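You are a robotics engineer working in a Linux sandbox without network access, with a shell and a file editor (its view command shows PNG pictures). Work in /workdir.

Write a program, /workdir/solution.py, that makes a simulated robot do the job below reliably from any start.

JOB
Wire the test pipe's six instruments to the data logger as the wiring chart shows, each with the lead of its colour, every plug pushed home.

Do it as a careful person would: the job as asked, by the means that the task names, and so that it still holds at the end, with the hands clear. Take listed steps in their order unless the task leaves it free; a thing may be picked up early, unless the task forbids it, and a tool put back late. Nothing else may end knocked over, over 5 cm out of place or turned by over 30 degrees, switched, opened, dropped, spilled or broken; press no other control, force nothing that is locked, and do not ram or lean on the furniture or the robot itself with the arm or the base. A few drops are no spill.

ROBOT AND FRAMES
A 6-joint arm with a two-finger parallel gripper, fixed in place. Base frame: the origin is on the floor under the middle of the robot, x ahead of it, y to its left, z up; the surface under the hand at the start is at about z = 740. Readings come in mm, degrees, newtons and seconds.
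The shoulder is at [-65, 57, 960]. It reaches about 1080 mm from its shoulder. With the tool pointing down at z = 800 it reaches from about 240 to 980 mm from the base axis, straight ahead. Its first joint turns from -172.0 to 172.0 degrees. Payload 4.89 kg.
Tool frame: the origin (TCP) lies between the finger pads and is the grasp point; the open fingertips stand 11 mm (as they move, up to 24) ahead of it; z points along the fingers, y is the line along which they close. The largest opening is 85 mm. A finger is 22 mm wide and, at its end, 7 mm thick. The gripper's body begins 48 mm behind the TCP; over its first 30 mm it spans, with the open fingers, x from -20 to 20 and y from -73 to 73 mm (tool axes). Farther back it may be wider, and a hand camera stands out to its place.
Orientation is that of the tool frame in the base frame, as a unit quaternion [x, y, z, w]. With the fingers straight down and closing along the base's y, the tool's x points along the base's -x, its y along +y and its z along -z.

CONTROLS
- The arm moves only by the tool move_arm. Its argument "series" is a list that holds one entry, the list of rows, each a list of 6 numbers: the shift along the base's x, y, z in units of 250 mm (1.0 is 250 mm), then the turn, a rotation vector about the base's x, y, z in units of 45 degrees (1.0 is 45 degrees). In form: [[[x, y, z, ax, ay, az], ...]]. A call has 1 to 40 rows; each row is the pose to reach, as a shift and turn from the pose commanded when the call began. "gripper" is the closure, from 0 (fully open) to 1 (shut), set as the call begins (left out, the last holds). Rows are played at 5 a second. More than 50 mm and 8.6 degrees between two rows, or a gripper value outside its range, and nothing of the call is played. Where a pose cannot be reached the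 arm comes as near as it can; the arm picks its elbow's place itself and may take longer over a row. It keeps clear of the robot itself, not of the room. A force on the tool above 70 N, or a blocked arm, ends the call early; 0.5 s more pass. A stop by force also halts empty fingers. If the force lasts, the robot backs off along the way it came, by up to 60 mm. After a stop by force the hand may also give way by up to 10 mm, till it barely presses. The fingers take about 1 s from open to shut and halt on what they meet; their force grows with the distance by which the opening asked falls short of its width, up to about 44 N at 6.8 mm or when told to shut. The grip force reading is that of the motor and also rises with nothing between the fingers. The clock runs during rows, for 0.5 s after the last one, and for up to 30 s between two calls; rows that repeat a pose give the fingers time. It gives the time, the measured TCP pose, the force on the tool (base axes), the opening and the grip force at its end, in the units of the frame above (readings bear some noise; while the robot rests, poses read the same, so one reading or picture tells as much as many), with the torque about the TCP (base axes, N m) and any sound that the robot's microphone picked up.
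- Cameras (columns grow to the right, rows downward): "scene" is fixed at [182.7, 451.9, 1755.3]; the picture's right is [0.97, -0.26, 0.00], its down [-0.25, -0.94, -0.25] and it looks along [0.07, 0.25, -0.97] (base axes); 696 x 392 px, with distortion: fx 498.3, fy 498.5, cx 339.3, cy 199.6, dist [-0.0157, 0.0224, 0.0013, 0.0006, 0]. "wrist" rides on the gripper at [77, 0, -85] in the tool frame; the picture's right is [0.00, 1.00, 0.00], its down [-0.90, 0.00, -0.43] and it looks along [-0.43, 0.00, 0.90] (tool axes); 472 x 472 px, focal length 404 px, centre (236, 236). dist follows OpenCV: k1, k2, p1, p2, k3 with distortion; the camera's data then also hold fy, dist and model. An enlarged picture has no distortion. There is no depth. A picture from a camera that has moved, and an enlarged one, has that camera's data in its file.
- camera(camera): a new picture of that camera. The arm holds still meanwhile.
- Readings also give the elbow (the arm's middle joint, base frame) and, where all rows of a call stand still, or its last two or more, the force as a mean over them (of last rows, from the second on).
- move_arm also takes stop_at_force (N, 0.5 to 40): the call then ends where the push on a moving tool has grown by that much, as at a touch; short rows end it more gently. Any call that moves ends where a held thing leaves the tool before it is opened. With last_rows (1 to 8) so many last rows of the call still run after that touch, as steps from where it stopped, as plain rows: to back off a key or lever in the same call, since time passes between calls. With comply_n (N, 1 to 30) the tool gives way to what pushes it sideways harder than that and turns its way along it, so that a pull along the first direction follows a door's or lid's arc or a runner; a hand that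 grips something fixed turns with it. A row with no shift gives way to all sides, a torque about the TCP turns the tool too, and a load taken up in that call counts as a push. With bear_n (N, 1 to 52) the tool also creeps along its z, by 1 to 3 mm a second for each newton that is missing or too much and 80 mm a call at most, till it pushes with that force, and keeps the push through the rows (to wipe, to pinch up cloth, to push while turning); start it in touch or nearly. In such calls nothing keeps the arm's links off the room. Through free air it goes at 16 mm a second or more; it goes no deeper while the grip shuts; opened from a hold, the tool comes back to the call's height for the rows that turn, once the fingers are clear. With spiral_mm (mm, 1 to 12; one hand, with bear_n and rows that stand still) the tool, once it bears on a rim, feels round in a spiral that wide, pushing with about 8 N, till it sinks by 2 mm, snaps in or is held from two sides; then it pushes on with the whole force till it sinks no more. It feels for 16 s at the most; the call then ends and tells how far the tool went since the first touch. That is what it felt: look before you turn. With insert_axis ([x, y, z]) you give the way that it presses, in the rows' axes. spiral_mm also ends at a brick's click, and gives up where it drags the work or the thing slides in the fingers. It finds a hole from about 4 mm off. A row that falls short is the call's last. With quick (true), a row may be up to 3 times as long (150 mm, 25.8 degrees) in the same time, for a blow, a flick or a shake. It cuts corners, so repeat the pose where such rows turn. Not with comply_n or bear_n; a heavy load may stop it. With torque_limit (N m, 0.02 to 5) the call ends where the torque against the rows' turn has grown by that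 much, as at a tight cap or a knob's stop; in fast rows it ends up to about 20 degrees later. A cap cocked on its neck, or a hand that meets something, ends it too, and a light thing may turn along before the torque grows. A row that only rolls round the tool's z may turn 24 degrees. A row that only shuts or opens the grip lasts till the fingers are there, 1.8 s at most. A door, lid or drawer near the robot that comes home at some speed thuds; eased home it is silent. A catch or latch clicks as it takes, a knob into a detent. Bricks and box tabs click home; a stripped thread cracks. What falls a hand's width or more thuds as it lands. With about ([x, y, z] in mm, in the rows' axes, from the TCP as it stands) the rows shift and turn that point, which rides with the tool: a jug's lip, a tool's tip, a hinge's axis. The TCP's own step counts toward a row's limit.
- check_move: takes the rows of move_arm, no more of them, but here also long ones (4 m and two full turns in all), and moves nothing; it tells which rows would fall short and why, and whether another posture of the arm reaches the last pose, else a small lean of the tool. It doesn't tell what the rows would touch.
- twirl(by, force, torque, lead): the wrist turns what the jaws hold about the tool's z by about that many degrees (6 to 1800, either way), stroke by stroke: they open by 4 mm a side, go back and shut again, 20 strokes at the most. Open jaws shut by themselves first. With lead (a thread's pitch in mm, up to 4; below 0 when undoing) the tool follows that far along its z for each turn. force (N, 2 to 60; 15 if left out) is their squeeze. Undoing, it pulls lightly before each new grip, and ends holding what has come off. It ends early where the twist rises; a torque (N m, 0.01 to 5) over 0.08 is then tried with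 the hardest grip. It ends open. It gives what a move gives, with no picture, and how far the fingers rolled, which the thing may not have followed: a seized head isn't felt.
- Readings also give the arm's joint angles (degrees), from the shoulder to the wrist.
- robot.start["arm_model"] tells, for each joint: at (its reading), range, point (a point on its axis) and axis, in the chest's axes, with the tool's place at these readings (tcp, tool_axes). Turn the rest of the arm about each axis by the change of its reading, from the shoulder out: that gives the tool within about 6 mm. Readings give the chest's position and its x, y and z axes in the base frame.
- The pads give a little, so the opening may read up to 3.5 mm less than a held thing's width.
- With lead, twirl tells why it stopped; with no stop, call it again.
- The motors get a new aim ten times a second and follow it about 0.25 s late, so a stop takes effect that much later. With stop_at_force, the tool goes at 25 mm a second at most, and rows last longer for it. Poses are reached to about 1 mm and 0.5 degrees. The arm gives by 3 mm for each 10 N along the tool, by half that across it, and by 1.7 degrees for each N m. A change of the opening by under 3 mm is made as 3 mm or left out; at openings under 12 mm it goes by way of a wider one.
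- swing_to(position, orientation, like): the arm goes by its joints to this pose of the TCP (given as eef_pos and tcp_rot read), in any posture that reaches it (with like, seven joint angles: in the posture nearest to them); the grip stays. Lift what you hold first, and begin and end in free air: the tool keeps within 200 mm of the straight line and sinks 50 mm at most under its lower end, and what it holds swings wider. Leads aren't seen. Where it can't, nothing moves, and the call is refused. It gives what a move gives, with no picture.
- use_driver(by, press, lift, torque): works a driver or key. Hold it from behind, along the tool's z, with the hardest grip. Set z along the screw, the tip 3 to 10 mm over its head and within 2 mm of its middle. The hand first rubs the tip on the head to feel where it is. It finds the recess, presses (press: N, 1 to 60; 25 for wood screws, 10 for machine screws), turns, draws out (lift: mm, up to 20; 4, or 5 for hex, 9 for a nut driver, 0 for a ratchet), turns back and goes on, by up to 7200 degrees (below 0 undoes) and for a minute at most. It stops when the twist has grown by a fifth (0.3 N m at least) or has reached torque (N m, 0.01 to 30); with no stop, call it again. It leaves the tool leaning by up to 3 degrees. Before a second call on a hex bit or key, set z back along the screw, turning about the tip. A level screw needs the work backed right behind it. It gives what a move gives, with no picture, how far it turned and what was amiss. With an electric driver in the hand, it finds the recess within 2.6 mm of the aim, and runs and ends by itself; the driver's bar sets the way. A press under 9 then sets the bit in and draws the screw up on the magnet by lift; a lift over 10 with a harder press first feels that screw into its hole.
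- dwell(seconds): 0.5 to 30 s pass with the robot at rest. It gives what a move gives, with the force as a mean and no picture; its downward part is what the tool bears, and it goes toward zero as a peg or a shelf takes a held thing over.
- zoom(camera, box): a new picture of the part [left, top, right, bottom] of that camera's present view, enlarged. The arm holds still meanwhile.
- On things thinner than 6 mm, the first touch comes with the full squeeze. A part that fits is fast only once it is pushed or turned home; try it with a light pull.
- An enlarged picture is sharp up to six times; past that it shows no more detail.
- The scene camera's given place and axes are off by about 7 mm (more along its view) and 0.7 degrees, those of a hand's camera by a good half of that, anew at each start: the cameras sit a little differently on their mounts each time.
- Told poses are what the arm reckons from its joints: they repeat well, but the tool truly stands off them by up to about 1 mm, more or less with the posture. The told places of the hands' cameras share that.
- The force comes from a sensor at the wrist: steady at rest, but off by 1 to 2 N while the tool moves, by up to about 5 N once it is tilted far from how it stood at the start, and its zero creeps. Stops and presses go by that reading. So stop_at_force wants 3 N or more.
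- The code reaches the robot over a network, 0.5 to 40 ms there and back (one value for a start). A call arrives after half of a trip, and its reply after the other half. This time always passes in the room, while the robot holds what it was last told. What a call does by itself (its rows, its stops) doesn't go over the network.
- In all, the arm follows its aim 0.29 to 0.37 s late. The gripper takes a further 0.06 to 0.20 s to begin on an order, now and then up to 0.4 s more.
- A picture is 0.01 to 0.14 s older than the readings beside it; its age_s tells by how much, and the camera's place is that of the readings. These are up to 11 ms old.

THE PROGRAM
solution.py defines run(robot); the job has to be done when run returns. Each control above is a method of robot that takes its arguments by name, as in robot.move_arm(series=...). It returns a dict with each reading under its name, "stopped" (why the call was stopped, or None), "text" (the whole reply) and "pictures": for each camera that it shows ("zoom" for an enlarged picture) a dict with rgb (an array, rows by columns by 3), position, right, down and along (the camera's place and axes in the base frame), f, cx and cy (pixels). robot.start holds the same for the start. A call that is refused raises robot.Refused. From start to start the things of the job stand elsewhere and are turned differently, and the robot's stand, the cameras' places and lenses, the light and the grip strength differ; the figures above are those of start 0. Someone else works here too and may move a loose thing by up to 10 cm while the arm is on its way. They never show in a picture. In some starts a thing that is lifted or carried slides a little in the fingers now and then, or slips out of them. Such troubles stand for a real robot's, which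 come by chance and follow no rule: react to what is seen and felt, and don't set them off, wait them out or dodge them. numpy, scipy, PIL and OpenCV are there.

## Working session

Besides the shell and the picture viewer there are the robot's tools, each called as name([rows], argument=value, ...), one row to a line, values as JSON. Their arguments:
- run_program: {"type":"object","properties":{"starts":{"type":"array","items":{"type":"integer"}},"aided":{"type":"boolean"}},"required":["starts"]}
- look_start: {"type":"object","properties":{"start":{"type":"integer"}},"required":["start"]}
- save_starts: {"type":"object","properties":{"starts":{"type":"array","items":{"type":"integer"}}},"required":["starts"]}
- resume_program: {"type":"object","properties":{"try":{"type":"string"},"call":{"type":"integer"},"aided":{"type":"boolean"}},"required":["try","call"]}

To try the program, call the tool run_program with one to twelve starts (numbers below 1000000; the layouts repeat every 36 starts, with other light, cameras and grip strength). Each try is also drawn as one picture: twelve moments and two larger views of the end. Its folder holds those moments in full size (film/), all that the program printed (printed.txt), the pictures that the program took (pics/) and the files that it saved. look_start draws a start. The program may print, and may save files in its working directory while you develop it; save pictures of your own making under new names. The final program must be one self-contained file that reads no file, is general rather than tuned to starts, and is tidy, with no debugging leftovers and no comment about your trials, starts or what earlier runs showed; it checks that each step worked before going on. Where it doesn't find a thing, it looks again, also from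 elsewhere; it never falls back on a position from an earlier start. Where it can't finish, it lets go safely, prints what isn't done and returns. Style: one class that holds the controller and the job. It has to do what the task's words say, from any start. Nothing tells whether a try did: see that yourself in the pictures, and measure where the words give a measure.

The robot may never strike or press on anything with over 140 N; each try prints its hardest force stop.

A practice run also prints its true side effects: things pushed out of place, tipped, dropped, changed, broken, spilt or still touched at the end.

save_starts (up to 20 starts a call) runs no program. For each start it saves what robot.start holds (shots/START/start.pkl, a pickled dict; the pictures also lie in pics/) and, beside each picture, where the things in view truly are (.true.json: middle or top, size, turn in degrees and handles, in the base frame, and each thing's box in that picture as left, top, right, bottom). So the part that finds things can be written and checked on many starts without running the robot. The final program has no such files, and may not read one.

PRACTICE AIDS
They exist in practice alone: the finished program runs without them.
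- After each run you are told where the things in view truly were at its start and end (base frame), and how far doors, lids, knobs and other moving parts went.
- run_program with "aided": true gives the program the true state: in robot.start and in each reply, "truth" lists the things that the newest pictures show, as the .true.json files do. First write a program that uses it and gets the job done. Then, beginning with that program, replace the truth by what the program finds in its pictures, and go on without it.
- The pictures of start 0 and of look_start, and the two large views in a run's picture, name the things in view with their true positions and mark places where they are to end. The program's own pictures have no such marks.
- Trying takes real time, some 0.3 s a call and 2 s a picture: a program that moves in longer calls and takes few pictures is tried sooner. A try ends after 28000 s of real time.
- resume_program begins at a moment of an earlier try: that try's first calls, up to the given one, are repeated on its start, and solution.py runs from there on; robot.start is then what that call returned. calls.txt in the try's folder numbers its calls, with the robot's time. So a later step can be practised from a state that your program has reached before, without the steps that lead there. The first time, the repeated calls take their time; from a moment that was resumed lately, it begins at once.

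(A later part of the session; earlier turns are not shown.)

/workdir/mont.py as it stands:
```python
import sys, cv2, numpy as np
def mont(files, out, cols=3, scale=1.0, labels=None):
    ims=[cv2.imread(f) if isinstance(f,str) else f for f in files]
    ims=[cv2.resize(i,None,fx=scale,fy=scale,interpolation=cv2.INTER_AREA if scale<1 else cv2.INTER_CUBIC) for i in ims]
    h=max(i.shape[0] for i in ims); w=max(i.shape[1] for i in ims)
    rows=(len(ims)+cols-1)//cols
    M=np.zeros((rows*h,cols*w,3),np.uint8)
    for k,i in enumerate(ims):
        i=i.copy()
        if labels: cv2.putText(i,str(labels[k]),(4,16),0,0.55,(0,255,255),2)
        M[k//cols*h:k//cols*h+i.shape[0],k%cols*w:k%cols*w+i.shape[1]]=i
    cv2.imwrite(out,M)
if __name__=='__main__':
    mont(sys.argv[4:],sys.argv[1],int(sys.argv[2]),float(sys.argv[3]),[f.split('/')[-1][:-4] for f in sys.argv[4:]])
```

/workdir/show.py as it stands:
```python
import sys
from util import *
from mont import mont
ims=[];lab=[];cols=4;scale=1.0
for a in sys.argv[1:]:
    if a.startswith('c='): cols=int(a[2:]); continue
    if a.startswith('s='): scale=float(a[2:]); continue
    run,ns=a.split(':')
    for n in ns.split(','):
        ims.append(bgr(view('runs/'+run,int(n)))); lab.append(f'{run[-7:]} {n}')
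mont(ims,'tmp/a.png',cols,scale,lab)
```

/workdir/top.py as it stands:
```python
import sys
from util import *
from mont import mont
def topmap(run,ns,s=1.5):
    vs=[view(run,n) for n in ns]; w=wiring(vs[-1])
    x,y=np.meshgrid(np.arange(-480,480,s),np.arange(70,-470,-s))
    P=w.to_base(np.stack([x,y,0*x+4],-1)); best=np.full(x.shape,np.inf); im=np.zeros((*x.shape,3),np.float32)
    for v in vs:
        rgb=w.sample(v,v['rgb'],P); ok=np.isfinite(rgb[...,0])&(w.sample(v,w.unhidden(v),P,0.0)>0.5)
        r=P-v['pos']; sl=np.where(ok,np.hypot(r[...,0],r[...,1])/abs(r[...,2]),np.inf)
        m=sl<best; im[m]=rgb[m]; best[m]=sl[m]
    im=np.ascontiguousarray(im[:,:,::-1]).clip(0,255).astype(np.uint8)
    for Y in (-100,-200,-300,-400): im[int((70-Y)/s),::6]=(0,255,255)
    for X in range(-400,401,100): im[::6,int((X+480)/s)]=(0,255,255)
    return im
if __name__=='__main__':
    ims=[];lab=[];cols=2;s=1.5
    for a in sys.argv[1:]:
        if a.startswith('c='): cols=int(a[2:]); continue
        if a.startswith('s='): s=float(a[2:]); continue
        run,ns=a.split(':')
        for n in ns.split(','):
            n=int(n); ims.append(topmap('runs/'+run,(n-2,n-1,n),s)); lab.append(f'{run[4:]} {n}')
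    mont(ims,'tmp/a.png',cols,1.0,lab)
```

run_program(starts=[27,34])

```text
start 27: the program ran to its end; ended at 1140 s after 753 calls; force stops 0; side effects: none; picture: runs/012_start27/film.png
truly, at the start (base frame, mm): red lead middle [425.0, 526.0, 743.0]; red plug middle [536.0, 518.0, 746.0], turned -111.0 degrees; red plug middle [513.0, 459.0, 746.0], turned -111.0 degrees; yellow lead middle [492.0, 224.0, 744.0]; yellow plug middle [604.0, 224.0, 746.0], turned -106.0 degrees; yellow plug middle [587.0, 162.0, 746.0], turned -107.0 degrees; blue lead middle [466.0, 293.0, 744.0]; blue plug middle [570.0, 342.0, 746.0], turned -78.0 degrees; blue plug middle [573.0, 282.0, 746.0], turned -79.0 degrees; green lead middle [570.0, -103.0, 744.0]; green plug middle [684.0, -98.0, 747.0], turned -105.0 degrees; green plug middle [667.0, -160.0, 746.0], turned -105.0 degrees; orange lead middle [581.0, 234.0, 744.0]; orange plug middle [687.0, 263.0, 746.0], turned -92.0 degrees; orange plug middle [687.0, 200.0, 746.0], turned -92.0 degrees; white lead middle [566.0, -58.0, 744.0]
truly, at the end (base frame, mm): red lead middle [631.0, 416.0, 762.0]; red plug middle [731.0, 510.0, 789.0], turned -89.0 degrees; red plug middle [716.0, 310.0, 776.0], turned -91.0 degrees; yellow lead middle [635.0, 371.0, 761.0]; yellow plug middle [718.0, 270.0, 775.0], turned 90.0 degrees; yellow plug middle [733.0, 450.0, 789.0], turned -90.0 degrees; blue lead middle [641.0, 267.0, 771.0]; blue plug middle [732.0, 390.0, 789.0], turned -90.0 degrees; blue plug middle [717.0, 190.0, 776.0], turned -90.0 degrees; green lead middle [633.0, 112.0, 763.0]; green plug middle [717.0, 229.0, 776.0], turned -87.0 degrees; green plug middle [732.0, 30.0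, 789.0], turned -90.0 degrees; orange lead middle [635.0, 79.0, 765.0]; orange plug middle [716.0, 151.0, 776.0], turned -91.0 degrees; orange plug middle [731.0, -29.0, 789.0], turned -91.0 degrees; white lead middle [631.0, 7.0, 761.0]
setback: the orange cord is not where it was seen
setback: the orange cord is not where it was seen
setback: the white plug does not go into port 6
all six instruments are wired

start 34: the program ran to its end; ended at 1538 s after 1076 calls; force stops 0; side effects: none; picture: runs/012_start34/film.png
truly, at the start (base frame, mm): red lead middle [567.0, 382.0, 743.0]; red plug middle [641.0, 467.0, 746.0], turned -58.0 degrees; red plug middle [672.0, 410.0, 746.0], turned -56.0 degrees; yellow lead middle [560.0, 107.0, 743.0]; yellow plug middle [637.0, 185.0, 746.0], turned -56.0 degrees; yellow plug middle [673.0, 132.0, 746.0], turned -56.0 degrees; blue lead middle [498.0, 300.0, 743.0]; blue plug middle [617.0, 287.0, 746.0], turned -110.0 degrees; blue plug middle [581.0, 243.0, 746.0], turned -101.0 degrees; green lead middle [575.0, -257.0, 743.0]; green plug middle [680.0, -216.0, 746.0], turned -85.0 degrees; green plug middle [686.0, -280.0, 746.0], turned -85.0 degrees; orange lead middle [523.0, 19.0, 743.0]; orange plug middle [618.0, 83.0, 746.0], turned -71.0 degrees; orange plug middle [630.0, 25.0, 746.0], turned -69.0 degrees; white lead middle [550.0, 12.0, 747.0]
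truly, at the end (base frame, mm): red lead middle [631.0, 314.0, 762.0]; red plug middle [731.0, 410.0, 789.0], turned -90.0 degrees; red plug middle [716.0, 210.0, 776.0], turned -90.0 degrees; yellow lead middle [628.0, 268.0, 763.0]; yellow plug middle [733.0, 350.0, 789.0], turned -90.0 degrees; yellow plug middle [718.0, 170.0, 776.0], turned -90.0 degrees; blue lead middle [630.0, 193.0, 766.0]; blue plug middle [732.0, 290.0, 789.0], turned -90.0 degrees; blue plug middle [718.0, 90.0, 776.0], turned -90.0 degrees; green lead middle [630.0, 26.0, 762.0]; green plug middle [716.0, 130.0, 776.0], turned -90.0 degrees; green plug middle [733.0, -70.0, 789.0], turned -90.0 degrees; orange lead middle [628.0, -44.0, 763.0]; orange plug middle [716.0, 50.0, 776.0], turned -90.0 degrees; orange plug middle [731.0, -130.0, 789.0], turned -90.0 degrees; white lead middle [437.0, -76.0, 745.0]
setback: the fingers met something on the way down
setback: the fingers met something on the way down
setback: the fingers met something on the way down
setback: the fingers met something on the way down
setback: the fingers met something on the way down
setback: the fingers met something on the way down
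setback: the fingers met something on the way down
setback: the fingers met something on the way down
setback: the fingers met something on the way down
setback: the fingers met something on the way down
setback: the fingers met something on the way down
setback: the fingers met something on the way down
setback: the fingers met something on the way down
setback: the fingers met something on the way down
setback: the fingers met something on the way down
setback: the fingers met something on the way down
setback: the fingers met something on the way down
setback: the fingers met something on the way down
setback: the fingers met something on the way down
setback: the fingers met something on the way down
setback: the fingers met something on the way down
setback: the fingers met something on the way down
setback: the fingers met something on the way down
setback: the fingers met something on the way down
setback: the fingers met something on the way down
setback: the fingers met something on the way down
not wired: port 6, outlet temperature
```

```bash
cd /workdir; grep -E "places|draw|TROUBLE|tug|seat |SEATED|put down|enter \([^0]|enter \(0, [^0]|REPUSH|END" runs/012_start27/log.txt | cut -c1-230
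```

```text
[42 v12] places r(-250,-219,-20|0.98) r(-309,-197,-20|0.97) y(-16,-129,-16|0.98) y(47,-147,-17|0.97) b(-132,-164,11|0.98) b(-72,-161,12|0.96) g(370,-67,-16|0.97) g(308,-51,-16|0.96) o(-53,-44,-2|0.97) o(10,-45,-3|0.92) w(266,-49,1
[42 v12] draw red 0.0 [-342. -375.    2.] 65 -287.5
[59 v13] drawn [-287. -411.   41.] [-0.3  0.2 -0.6] 3.1
[73 v16] places r(-251,-239,0|0.98) r(-322,-243,-5|0.97) y(-15,-129,-17|0.98) y(47,-147,-17|0.98) b(-132,-164,11|0.98) b(-72,-161,12|0.95) g(370,-67,-15|0.98) g(308,-51,-16|0.96) o(-53,-44,-1|0.98) o(10,-45,-2|0.98) w(266,-49,14|0
[73 v16] draw blue 0.0 [ -71. -336.    2.] -80 -172.5
[93 v17] drawn [-172. -411.   41.] [0.  0.2 0. ] 2.4
[108 v20] places r(-251,-238,0|0.98) r(-322,-242,-5|0.97) y(-45,-193,-26|0.99) y(10,-208,-28|0.98) b(-160,-248,-23|0.98) b(-91,-254,-16|0.93) g(370,-67,-16|0.97) g(308,-51,-16|0.95) o(-54,-46,-3|0.99) o(10,-45,-2|0.98) w(266,-49,1
[108 v20] draw yellow 0.0 [ -93. -360.    2.] 80 57.5
[128 v21] drawn [  53. -403.   41.] [-0.5  0.7  0.1] 2.7
[144 v24] places r(-252,-238,-0|0.98) r(-321,-243,-5|0.97) y(36,-249,32|0.98) y(-23,-238,16|0.96) b(-114,-312,31|0.99) b(-19,-308,28|0.96) g(370,-67,-16|0.97) g(308,-50,-17|0.95) o(-60,-90,5|0.98) o(5,-70,2|0.98) w(266,-49,13|0.97
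[144 v24] draw orange 0.75 [  20. -214.    2.] -2 -57.5
[149 v25] TROUBLE the orange cord is not where it was seen
[160 v28] places r(-251,-239,-0|0.98) r(-322,-242,-5|0.97) y(36,-249,30|0.98) y(-23,-238,15|0.96) b(-113,-314,30|0.98) b(-19,-308,29|0.95) g(370,-67,-15|0.97) g(308,-50,-16|0.97) o(-60,-90,5|0.98) o(5,-70,3|0.95) w(210,-80,12|0.97
[160 v28] draw white 0.42 [ 314. -205.    2.] -7 172.5
[183 v29] drawn [ 165. -363.   41.] [-0.2 -1.1  0. ] 2.4
[198 v32] places r(-251,-238,-0|0.98) r(-322,-242,-5|0.98) y(36,-249,30|0.98) y(-24,-238,14|0.97) b(-114,-314,30|0.98) b(-19,-308,28|0.94) g(326,-171,-19|0.97) g(277,-172,-23|0.95) o(-60,-90,5|0.98) o(6,-70,1|0.95) w(240,-232,-8|0
[198 v32] draw green 0.0 [ 253. -341.    2.] 84 287.5
[214 v33] drawn [ 299. -373.   41.] [-0.6 -0.1  0.3] 3.1
[230 v36] places r(-251,-238,-0|0.98) r(-322,-243,-5|0.97) y(36,-250,30|0.98) y(-23,-239,15|0.97) b(-113,-314,30|0.98) b(-18,-309,29|0.97) g(325,-203,6|0.97) g(275,-201,-3|0.97) o(-59,-90,5|0.98) o(5,-71,2|0.97) w(199,-217,-9|0.98
[230 v36] draw orange 0.71 [  20. -214.    2.] -2 -57.5
[235 v37] TROUBLE the orange cord is not where it was seen
[246 v40] places r(-251,-239,0|0.98) r(-322,-242,-5|0.97) y(-24,-238,14|0.99) y(36,-249,32|0.99) b(-114,-314,30|0.98) b(-18,-308,29|0.94) g(325,-203,6|0.98) g(275,-201,-4|0.95) o(-60,-90,5|0.98) o(5,-70,2|0.95) w(199,-217,-8|0.98)
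[300 v46] SEATED red port 1 False
[306 v47] seat port 1 [-0.77 -0.04 -0.01] 1.0
[355 v53] SEATED red inlet pressure False
[361 v54] seat inlet pressure [ 0.35 -0.05  0.03] 1.0
[414 v60] SEATED green port 3 False
[419 v61] seat port 3 [-0.6   0.14 -0.01] 1.0
[469 v67] SEATED green test meter False
[475 v68] seat test meter [-0.46 -0.25 -0.01] 0.96
[528 v74] SEATED blue reference meter False
[534 v75] seat reference meter [-0.29 -0.39 -0.01] 1.0
[586 v81] SEATED blue port 4 True
[591 v82] seat port 4 [-0.88  0.01 -0.01] 1.0
[638 v88] SEATED orange port 5 False
[645 v89] seat port 5 [-1.21 -0.25 -0.01] 1.0
[665 v94] tug orange 1.5 23 [  62. -168.    2.] -17 0 [-14. -46.   0.]
[679 v95] tugged [ 0.4 -0.6 -0.6] 3.1
[731 v102] SEATED orange outlet pressure False
[736 v103] seat outlet pressure [0.07 0.2  0.03] 1.0
[746 v106] tug yellow 0.69 6 [   4. -206.    6.] 23 60 [-48.   6.   0.]
[761 v107] tugged [-0.9 -1.   0.7] 2.4
[782 v113] tug white 0.46 10 [ 174. -129.   14.] 42 0 [ 48. -54.   0.]
[796 v114] tugged [-0.7 -0.2  0.9] 2.0
[845 v121] SEATED white outlet temperature True
[851 v122] seat outlet temperature [ 0.58  0.01 -0.01] 0.97
[898 v129] enter (0, 2) 3.5 [-0.1  2.1] [-1.4 -9.3  2.8]
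[902 v130] TROUBLE (held) the white plug does not go into port 6
[902 v130] put down [ 99. -80.   6.]
[913 v131] TROUBLE the white plug does not go into port 6
[956 v137] SEATED white port 6 False
[962 v138] seat port 6 [-0.91  0.19 -0.  ] 1.0
[1014 v144] SEATED yellow inlet temperature False
[1021 v145] seat inlet temperature [ 0.48 -0.2   0.03] 1.0
[1032 v148] tug yellow 0.58 6 [   7. -149.    6.] 34 60 [-48.  -3.   0.]
[1047 v149] tugged [-1.4 -0.4  0.4] 2.0
[1096 v156] SEATED yellow port 2 False
[1102 v157] seat port 2 [-0.4  -0.2  -0.01] 1.0
[1107 v158] seat inlet pressure [0.2  0.03 0.03] 1.0
[1110 v159] seat inlet temperature [ 0.46 -0.16  0.03] 1.0
[1114 v160] seat reference meter [ 0.11 -0.37 -0.01] 1.0
[1116 v161] seat port 1 [-0.99 -0.18 -0.  ] 1.0
[1119 v162] seat port 2 [-0.53 -0.2  -0.  ] 1.0
[1121 v163] seat port 3 [-0.33  0.66 -0.02] 1.0
[1124 v164] seat port 4 [-0.86  0.04 -0.01] 1.0
[1126 v165] seat port 5 [-0.83 -0.6  -0.01] 1.0
[1129 v166] seat port 6 [-0.94  0.15  0.01] 1.0
[1131 v167] seat test meter [-0.38 -0.13 -0.04] 0.97
[1134 v168] seat outlet pressure [0.08 0.14 0.02] 1.0
[1137 v169] seat outlet temperature [0.45 0.33 0.01] 0.98
[1140 v169] END []
```

```bash
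cd /workdir && grep -E "places|draw|TROUBLE|tug|put down|enter \([^0]|enter \(0, [^0]|REPUSH|END" runs/012_start34/log.txt | cut -c1-230 | head -30;  grep -B6 -m2 TROUBLE runs/012_start34/log.txt | cut -c1-200
```

```text
[41 v12] places r(-300,-59,33|0.99) r(-356,-90,32|0.98) y(-20,-61,33|0.97) y(-73,-97,32|0.97) b(-133,-153,-12|0.98) b(-178,-116,-20|0.98) g(390,-48,5|0.97) g(326,-54,4|0.96) o(86,-102,22|0.98) o(27,-114,19|0.93) w(132,-91,-8|0.98)
[41 v12] draw blue 0.0 [-222. -295.    2.] 47 -172.5
[59 v13] drawn [-172. -411.   41.] [0.6 0.  0.2] 3.2
[74 v16] places r(-300,-60,33|0.99) r(-356,-91,32|0.98) y(-73,-98,35|0.98) y(-21,-61,33|0.97) b(-135,-242,1|0.99) b(-208,-244,-5|0.98) g(390,-49,4|0.97) g(326,-55,5|0.96) o(86,-102,21|0.98) o(27,-115,19|0.92) w(132,-91,-8|0.98) w(
[74 v16] draw orange 0.0 [ 112. -277.    2.] -73 57.5
[92 v17] drawn [  48. -366.   41.] [0.4 0.1 0.3] 3.2
[108 v20] places r(-300,-60,33|0.98) r(-356,-91,31|0.98) y(-20,-62,31|0.99) y(-73,-97,32|0.98) b(-135,-242,1|0.98) b(-208,-244,-5|0.98) g(390,-49,5|0.97) g(326,-55,4|0.96) o(51,-199,-20|0.99) o(99,-204,-0|0.96) w(133,-127,-3|0.99)
[108 v20] draw white 0.33 [ 124. -288.    2.] -39 172.5
[125 v21] drawn [ 183. -368.   41.] [-0.3  0.7  0.6] 3.2
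[141 v24] places r(-300,-59,33|0.99) r(-356,-90,32|0.98) y(-21,-61,31|0.99) y(-73,-97,32|0.98) b(-208,-244,-5|0.98) b(-135,-242,1|0.98) g(390,-49,4|0.98) g(326,-55,5|0.96) o(98,-204,0|0.98) o(51,-198,-20|0.96) w(227,-191,-23|0.98)
[141 v24] draw yellow 0.17 [  13. -246.    2.] -86 -57.5
[162 v25] drawn [ -59. -409.   41.] [ 0.8 -0.1  0.5] 3.2
[177 v28] places r(-356,-90,32|0.98) r(-300,-60,33|0.98) y(9,-232,-1|0.99) y(-106,-248,11|0.98) b(-135,-242,1|0.99) b(-208,-244,-5|0.98) g(390,-49,5|0.97) g(326,-55,5|0.96) o(60,-200,-18|0.99) o(99,-204,-0|0.98) w(228,-191,-22|0.9
[177 v28] draw red 0.0 [-238. -228.    2.] -68 -287.5
[199 v29] drawn [-287. -411.   41.] [-0.1 -0.2  0.9] 3.2
[215 v32] places r(-330,-242,-1|0.99) r(-254,-237,0|0.98) y(9,-232,-1|0.98) y(-106,-248,11|0.98) b(-135,-242,1|0.99) b(-208,-244,-4|0.98) g(390,-49,6|0.97) g(326,-54,5|0.95) o(60,-200,-18|0.99) o(99,-203,0|0.98) w(227,-191,-23|0.9
[215 v32] draw green 0.0 [ 373. -227.    2.] -88 287.5
[237 v33] drawn [ 287. -411.   41.] [-0.3  0.9  0.2] 3.2
[253 v36] places r(-330,-242,0|0.98) r(-254,-237,0|0.98) y(8,-232,-2|0.99) y(-106,-248,12|0.98) b(-135,-242,1|0.99) b(-209,-244,-5|0.98) g(366,-248,-17|0.98) g(279,-243,-16|0.97) o(60,-200,-18|0.99) o(98,-204,-0|0.98) w(227,-191,-
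[253 v36] draw white 0.0 [ 159. -366.    2.] 45 172.5
[268 v37] drawn [ 183. -368.   41.] [ 0.2 -0.2  1. ] 3.2
[284 v40] places r(-254,-237,0|0.98) r(-330,-242,1|0.98) y(9,-232,-3|0.98) y(-106,-248,11|0.98) b(-135,-243,1|0.98) b(-209,-244,-4|0.98) g(366,-248,-18|0.98) g(279,-243,-16|0.97) o(60,-200,-18|0.99) o(99,-203,-0|0.98) w(216,-207,-
[845 v115] tug white 0.38 9 [ 186. -242.    6.] -25 0 [-20. -44.   0.]
[853 v116] TROUBLE the fingers met something on the way down
[873 v121] tug white 0.38 9 [ 186. -242.    6.] -25 0 [-20. -44.   0.]
[881 v122] TROUBLE the fingers met something on the way down
[894 v125] tug white 0.38 9 [ 185. -243.    6.] -24 0 [-20. -44.   0.]
[906 v126] TROUBLE the fingers met something on the way down
[925 v131] tug white 0.39 9 [ 185. -242.    6.] -26 0 [-21. -43.   0.]
[933 v132] TROUBLE the fingers met something on the way down
[827 v110] seat reference meter [-0.03 -0.36  0.01] 1.0
[838 v113] options w(204,-192,-19|0.97)>100:4.77 w(184,-201,12|0.92)>100:4.77
[845 v115] inspect white [ 204.6 -191.1    6.6] [71.   4.  -0.6] 0.95 0.92
[845 v115] blocked inf
[845 v115] tug white 0.38 9 [ 186. -242.    6.] -25 0 [-20. -44.   0.]
[853 v116]   call: stopped in row 17: the force on the tool changed b None [-1.5  1.2  6.8]
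[853 v116] TROUBLE the fingers met something on the way down
[865 v119] options w(204,-193,-18|0.94)>100:5.47 w(183,-201,12|0.92)>100:5.47
[873 v121] inspect white [ 204.6 -191.3    6.9] [70.6  4.3 -0.7] 0.95 0.9
[873 v121] blocked inf
[873 v121] tug white 0.38 9 [ 186. -242.    6.] -25 0 [-20. -44.   0.]
[881 v122]   call: stopped in row 17: the force on the tool changed b None [-1.2  1.2  3.6]
[881 v122] TROUBLE the fingers met something on the way down
```

```bash
cd /workdir && python top.py 012_start27:20,24,40,93 012_start34:20,24,40,113
```

```text
(no output)
```

View /workdir/tmp/a.png

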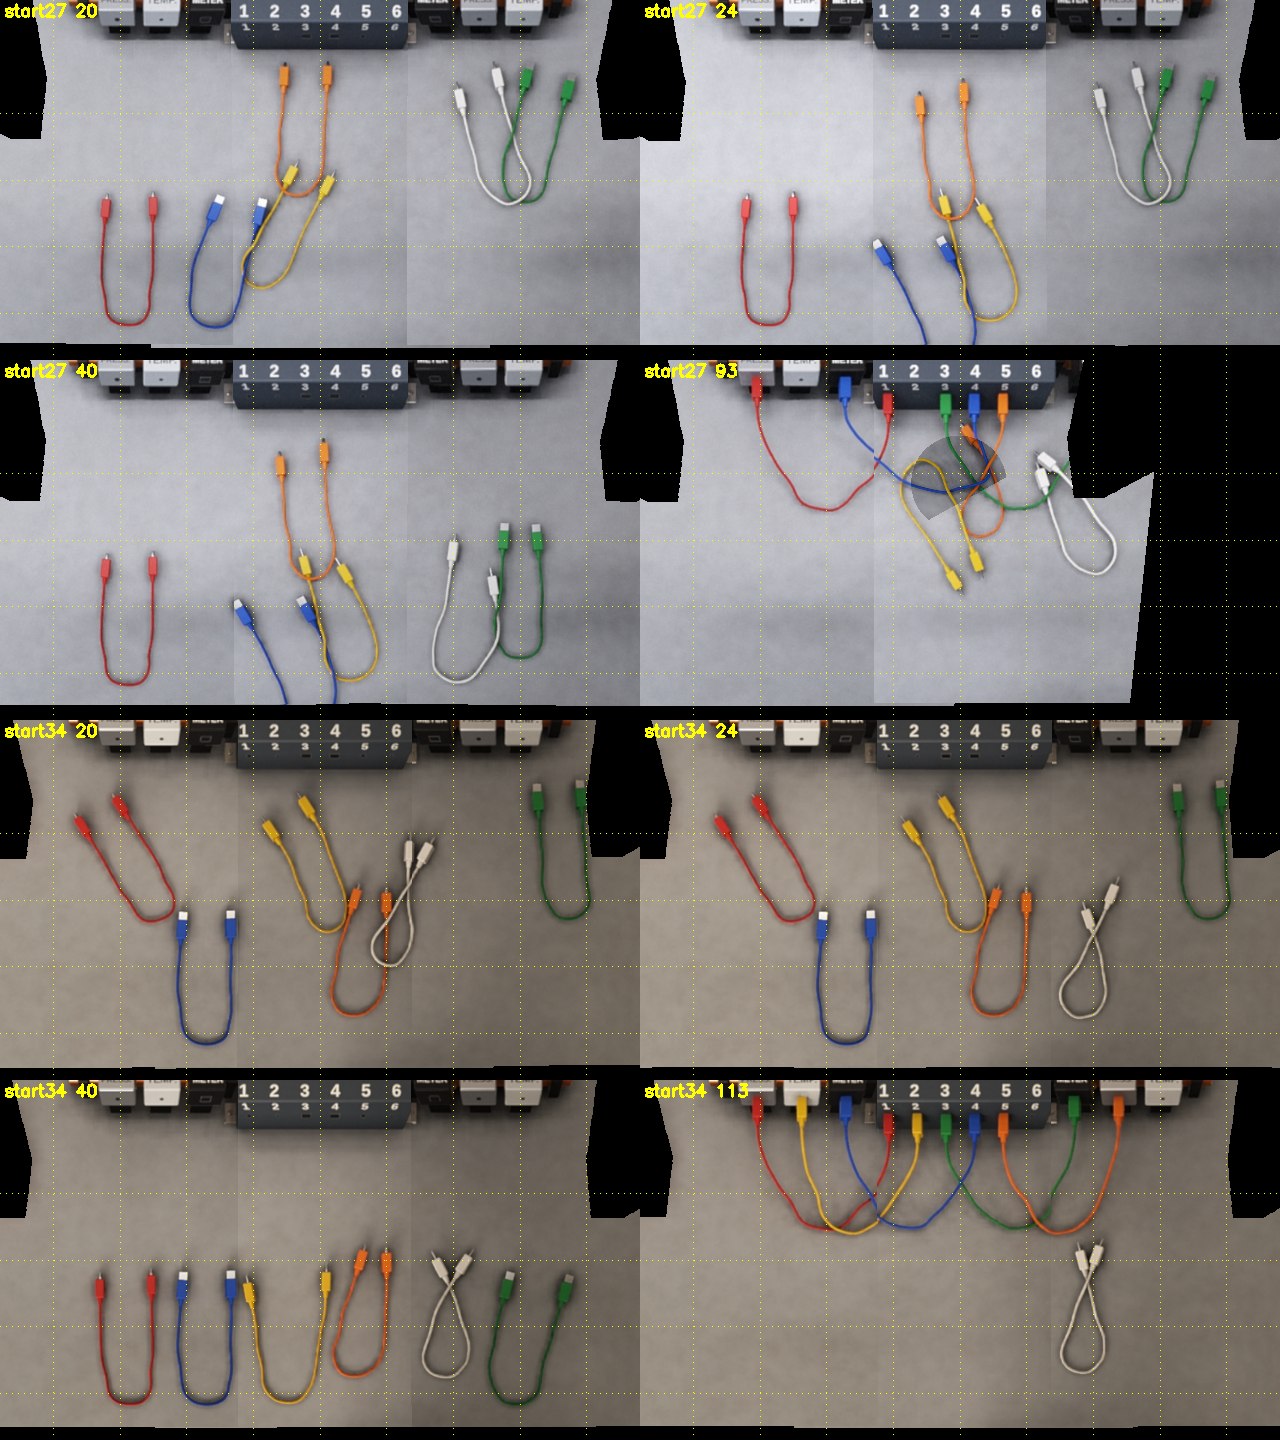

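```bash
cd /workdir && sed -n '/\[851 v122\]/,/\[962 v138\]/p' runs/012_start27/log.txt | cut -c1-170; python show.py 012_start27:25,127,128,129,130,131 c=3 s=0.9
```

```text
[851 v122] seat outlet temperature [ 0.58  0.01 -0.01] 0.97
[861 v125] options w(117,-124,55|0.94)>100:0.56 y(-29,-247,-130|0.98)>-240:4.48 y(-12,-222,-146|0.98)>-60:5.86
[868 v127] inspect white [ 117.2 -121.5    6.3] [145.9   0.9  -1.4] 0.84 0.86
[874 v127] grasp [ 121.  -123.8   30.1] 0.62 [-0.4  0.3  2.5] [-0.5  0.4  2. ] 13.3 43.6
[883 v128] held [1.54 0.5  0.03] [-0.  -0.  -0.3] 0.61
[883 v128] held [0.48 0.64 0.56] [-0.  -6.7  0.2] 0.74
[888 v128] enter (0, 0) 3.1 [ 0.2 -0.6] [ 0.4 -8.1  2.9]
[891 v128] push 2 10.9 [0.3 0. ] [  1.5 -39.8  11.2] None
[898 v129] enter (0, 2) 3.5 [-0.1  2.1] [-1.4 -9.3  2.8]
[900 v129] push 2 10.2 [-0.5  2.4] [  0.7 -39.6  10.5] None
[902 v130] TROUBLE (held) the white plug does not go into port 6
[902 v130] put down [ 99. -80.   6.]
[912 v130]   call: stopped in row 3: the force on the tool changed by None [-0.8  0.4  1.2]
[913 v131] TROUBLE the white plug does not go into port 6
[925 v134] options w(98,-94,50|0.88)>100:0.72 y(-29,-247,-130|0.98)>-240:4.48 y(-11,-223,-145|0.98)>-240:5.47
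[933 v136] inspect white [ 99.6 -91.4   5.8] [140.3   0.5  -1.3] 0.93 0.94
[940 v136] grasp [102.6 -93.7  26.7] 0.02 [-1.  -0.3  1.4] [-0.8 -0.2  1.5] 12.9 43.2
[947 v137] held [ 0.14  0.57 -0.  ] [-0.   0.  -0.3] 0.75
[947 v137] held [ 0.23  0.49 -0.13] [ 0.  -0.4 -0.6] 0.73
[952 v137] enter (0, 0) 4.7 [0.3 0.3] [ 0.9 -5.   2.1]
[955 v137] push 2 0.2 [0.3 0.5] [  1.2 -11.1   2.5] snap
[956 v137] push 5 -1.2 [0.3 0.4] [  0.7 -13.9   3.4] None
[956 v137] SEATED white port 6 False
[962 v138] seat port 6 [-0.91  0.19 -0.  ] 1.0
```

View /workdir/tmp/a.png

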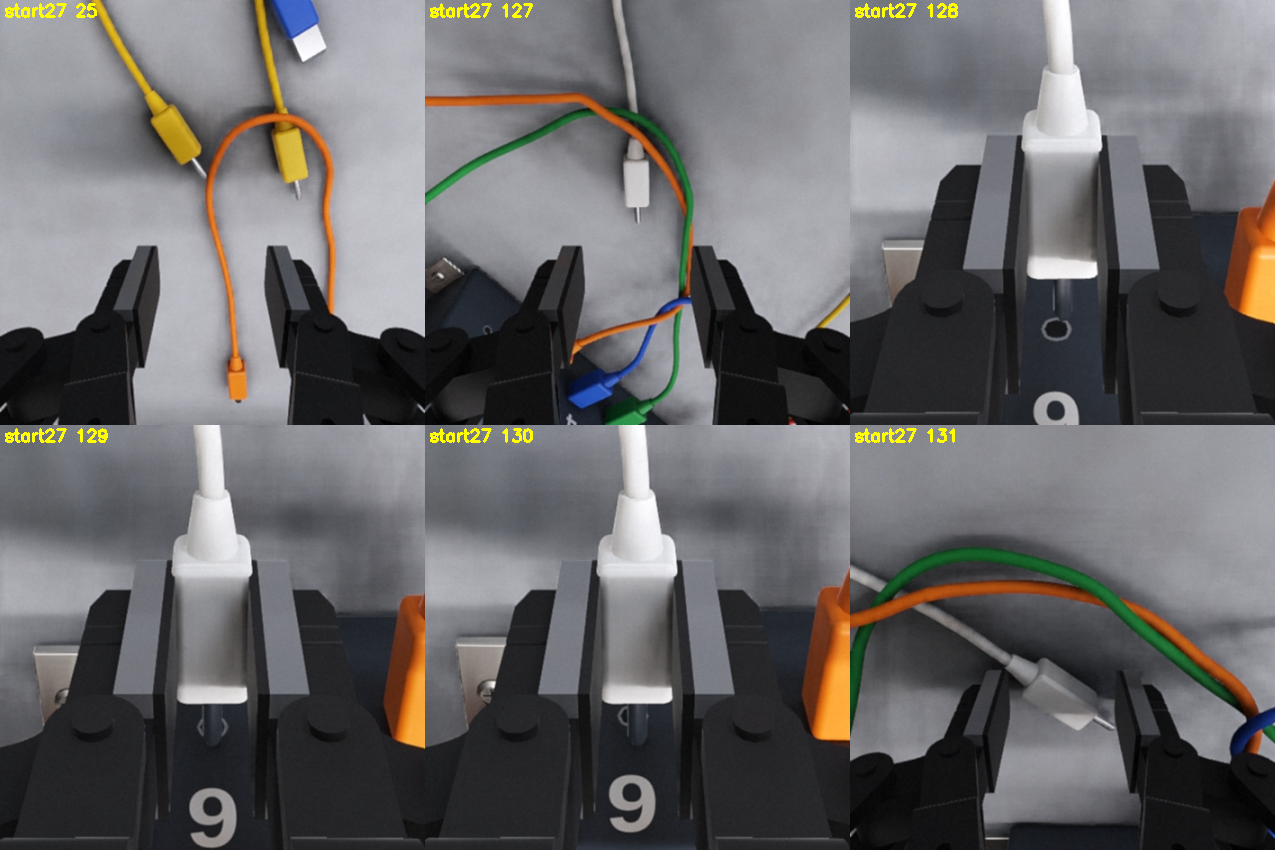

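```bash
cd /workdir && for r in runs/012_*; do grep -E "held|grasp|inspect|enter" $r/log.txt | awk '/inspect/{c=$4} /grasp/{g=$0} /held/{n++; if(n%2==1){a=$0}else{b=$0; p=1}} /enter/{if(p){sub(/.*held/,"",a); sub(/.*held/,"",b); e=$0; sub(/.*enter \(0, 0\)/,"",e); print c, a, "|", b, "|", e; p=0}}'; done | tr -s ' '
```

```text
red [0.74 0.7 0.02] [-0.1 -0. 0.2] 0.9 | [ 1.33 0.64 -1.29] [-0.1 -4.8 0.2] 0.9 | 3.4 [0.1 0.3] [ 1.2 -7.1 1. ]
red [0.26 0.84 0.01] [-0.1 -0. 0.7] 0.92 | [ 0.67 0.83 -0.64] [-0.1 -1.7 0.7] 0.92 | 3.6 [-0.2 0.6] [ 2.1 -8. 1.3]
green [0.72 0.8 0.02] [-0.1 -0. 0.6] 0.85 | [ 0.92 0.76 -0.77] [-0.1 -4.3 0.7] 0.92 | 4.5 [ 0.2 -0.6] [ 0. -4.9 -0.9]
green [1.44 0.64 0.02] [-0. -0. 0.1] 0.89 | [ 2.19 0.61 -1.37] [-0. -3.9 0.2] 0.87 | 4.4 [0.1 0.5] [-0.3 -6.9 1.8]
blue [0.35 0.64 0.01] [-0. -0. 0.4] 0.9 | [ 0.84 0.62 -0.84] [-0. -2.6 0.4] 0.89 | 5.8 [-0.3 0.3] [ 0.2 -4.6 2.3]
blue [4.62 0.88 0.09] [-0. -0.1 -0.8] 0.84 | [3.5 0.85 0.87] [-0. -3.2 -0.7] 0.87 | 4.2 [0.1 0.2] [ 0.3 -4.7 1.9]
orange [0.75 1.02 0.02] [-0.1 -0. 0.6] 0.88 | [ 1.11 0.99 -0.78] [-0.1 -3.3 0.6] 0.92 | 3.7 [-0.2 0.2] [ 0. -6. 2.]
orange [1.05 0.92 0.02] [-0.1 -0. 0.4] 0.9 | [ 1.67 0.85 -1.09] [-0. -3.3 0.3] 0.87 | 3.3 [-0. 0.3] [ 0.6 -8.4 2.1]
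white [ 0.18 0.44 -0. ] [-0. 0. -0.2] 0.67 | [ 1.14 0.46 -0.35] [-0. 3.4 -0.2] 0.64 | 3.9 [0.3 0.1] [ 3.2 -6.3 1.6]
white [1.54 0.5 0.03] [-0. -0. -0.3] 0.61 | [0.48 0.64 0.56] [-0. -6.7 0.2] 0.74 | 3.1 [ 0.2 -0.6] [ 0.4 -8.1 2.9]
white [ 0.23 0.49 -0.13] [ 0. -0.4 -0.6] 0.73 | [ 0.14 0.57 -0. ] [-0. 0. -0.3] 0.75 | 4.7 [0.3 0.3] [ 0.9 -5. 2.1]
yellow [0.63 0.38 0.29] [-0.1 0.3 -0.6] 0.95 | [0.94 0.38 0.02] [-0.1 -0. -0.6] 0.95 | 6.0 [0.1 0.3] [ 1.9 -6. 3.4]
yellow [ 1.85 0.48 -0.93] [-0. -6.8 0.2] 0.9 | [1.86 0.55 0.04] [-0. -0. 0.1] 0.8 | 4.8 [ 0. -0.9] [ 0.8 -5.4 0. ]
red [0.62 0.19 0.02] [ 0. -0. 0.8] 0.86 | [0.44 0.17 0.12] [ 0. -1.1 0.7] 0.85 | 3.3 [-0.6 0.2] [-1.9 -6.4 2.6]
red [ 1.11 -0.1 0.02] [ 0.1 -0. 0.6] 0.85 | [ 1.7 -0.06 -1.05] [ 0.1 -3.2 0.5] 0.85 | 3.3 [-0.3 0.6] [ 0.5 -11.2 1.8]
green [ 1.31 -0.32 0.03] [-0. -0.1 0.5] 0.86 | [ 1.78 -0.32 -0.99] [-0. -3.8 0.4] 0.87 | 4.8 [-0.3 0.1] [ 0.7 -5.5 0.7]
green [ 1.19 -0.2 0.03] [-0. -0. 0.4] 0.86 | [ 1.32 -0.2 -0.39] [-0. -2.6 0.3] 0.86 | 4.4 [-0.4 -0.6] [-0.6 -4.7 -1.4]
orange [ 1.06 -0.24 0.01] [ 0. -0. 0.5] 0.83 | [ 1.36 -0.22 -0.38] [ 0. -0.7 0.5] 0.83 | 3.5 [-0.3 0.5] [-0.9 -8.4 3.3]
orange [ 1.65 -0.21 0.03] [ 0.1 -0. 0.6] 0.85 | [ 2.07 -0.18 -0.84] [ 0.1 -3.2 0.4] 0.85 | 3.8 [-0.3 0.3] [-0.2 -8.1 2.3]
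yellow [ 0.9 -0.19 0.02] [ 0. -0. 0.7] 0.85 | [ 1.1 -0.19 -0.37] [ 0. -1.6 0.6] 0.85 | 4.0 [-0.1 -0.4] [-0.5 -5.4 -0.2]
yellow [ 1.04 -0.15 0.02] [ 0.1 -0. 0.5] 0.85 | [ 1.2 -0.16 -0.34] [ 0.1 -1.8 0.5] 0.85 | 4.8 [-0.3 -0.2] [-0.3 -4.4 1.7]
blue [ 1.34 -0.04 0.03] [-0. -0.1 0.3] 0.87 | [ 1.73 -0.04 -0.93] [-0. -4.1 0.1] 0.87 | 4.8 [-0.2 -0.2] [-1.2 -4.4 1.2]
blue [ 1.82 -0.29 0.03] [-0. -0.1 0.4] 0.88 | [ 2.53 -0.25 -1.31] [-0. -4.1 0.2] 0.87 | 4.0 [-0.1 0.4] [-0.7 -6.8 2.3]
```

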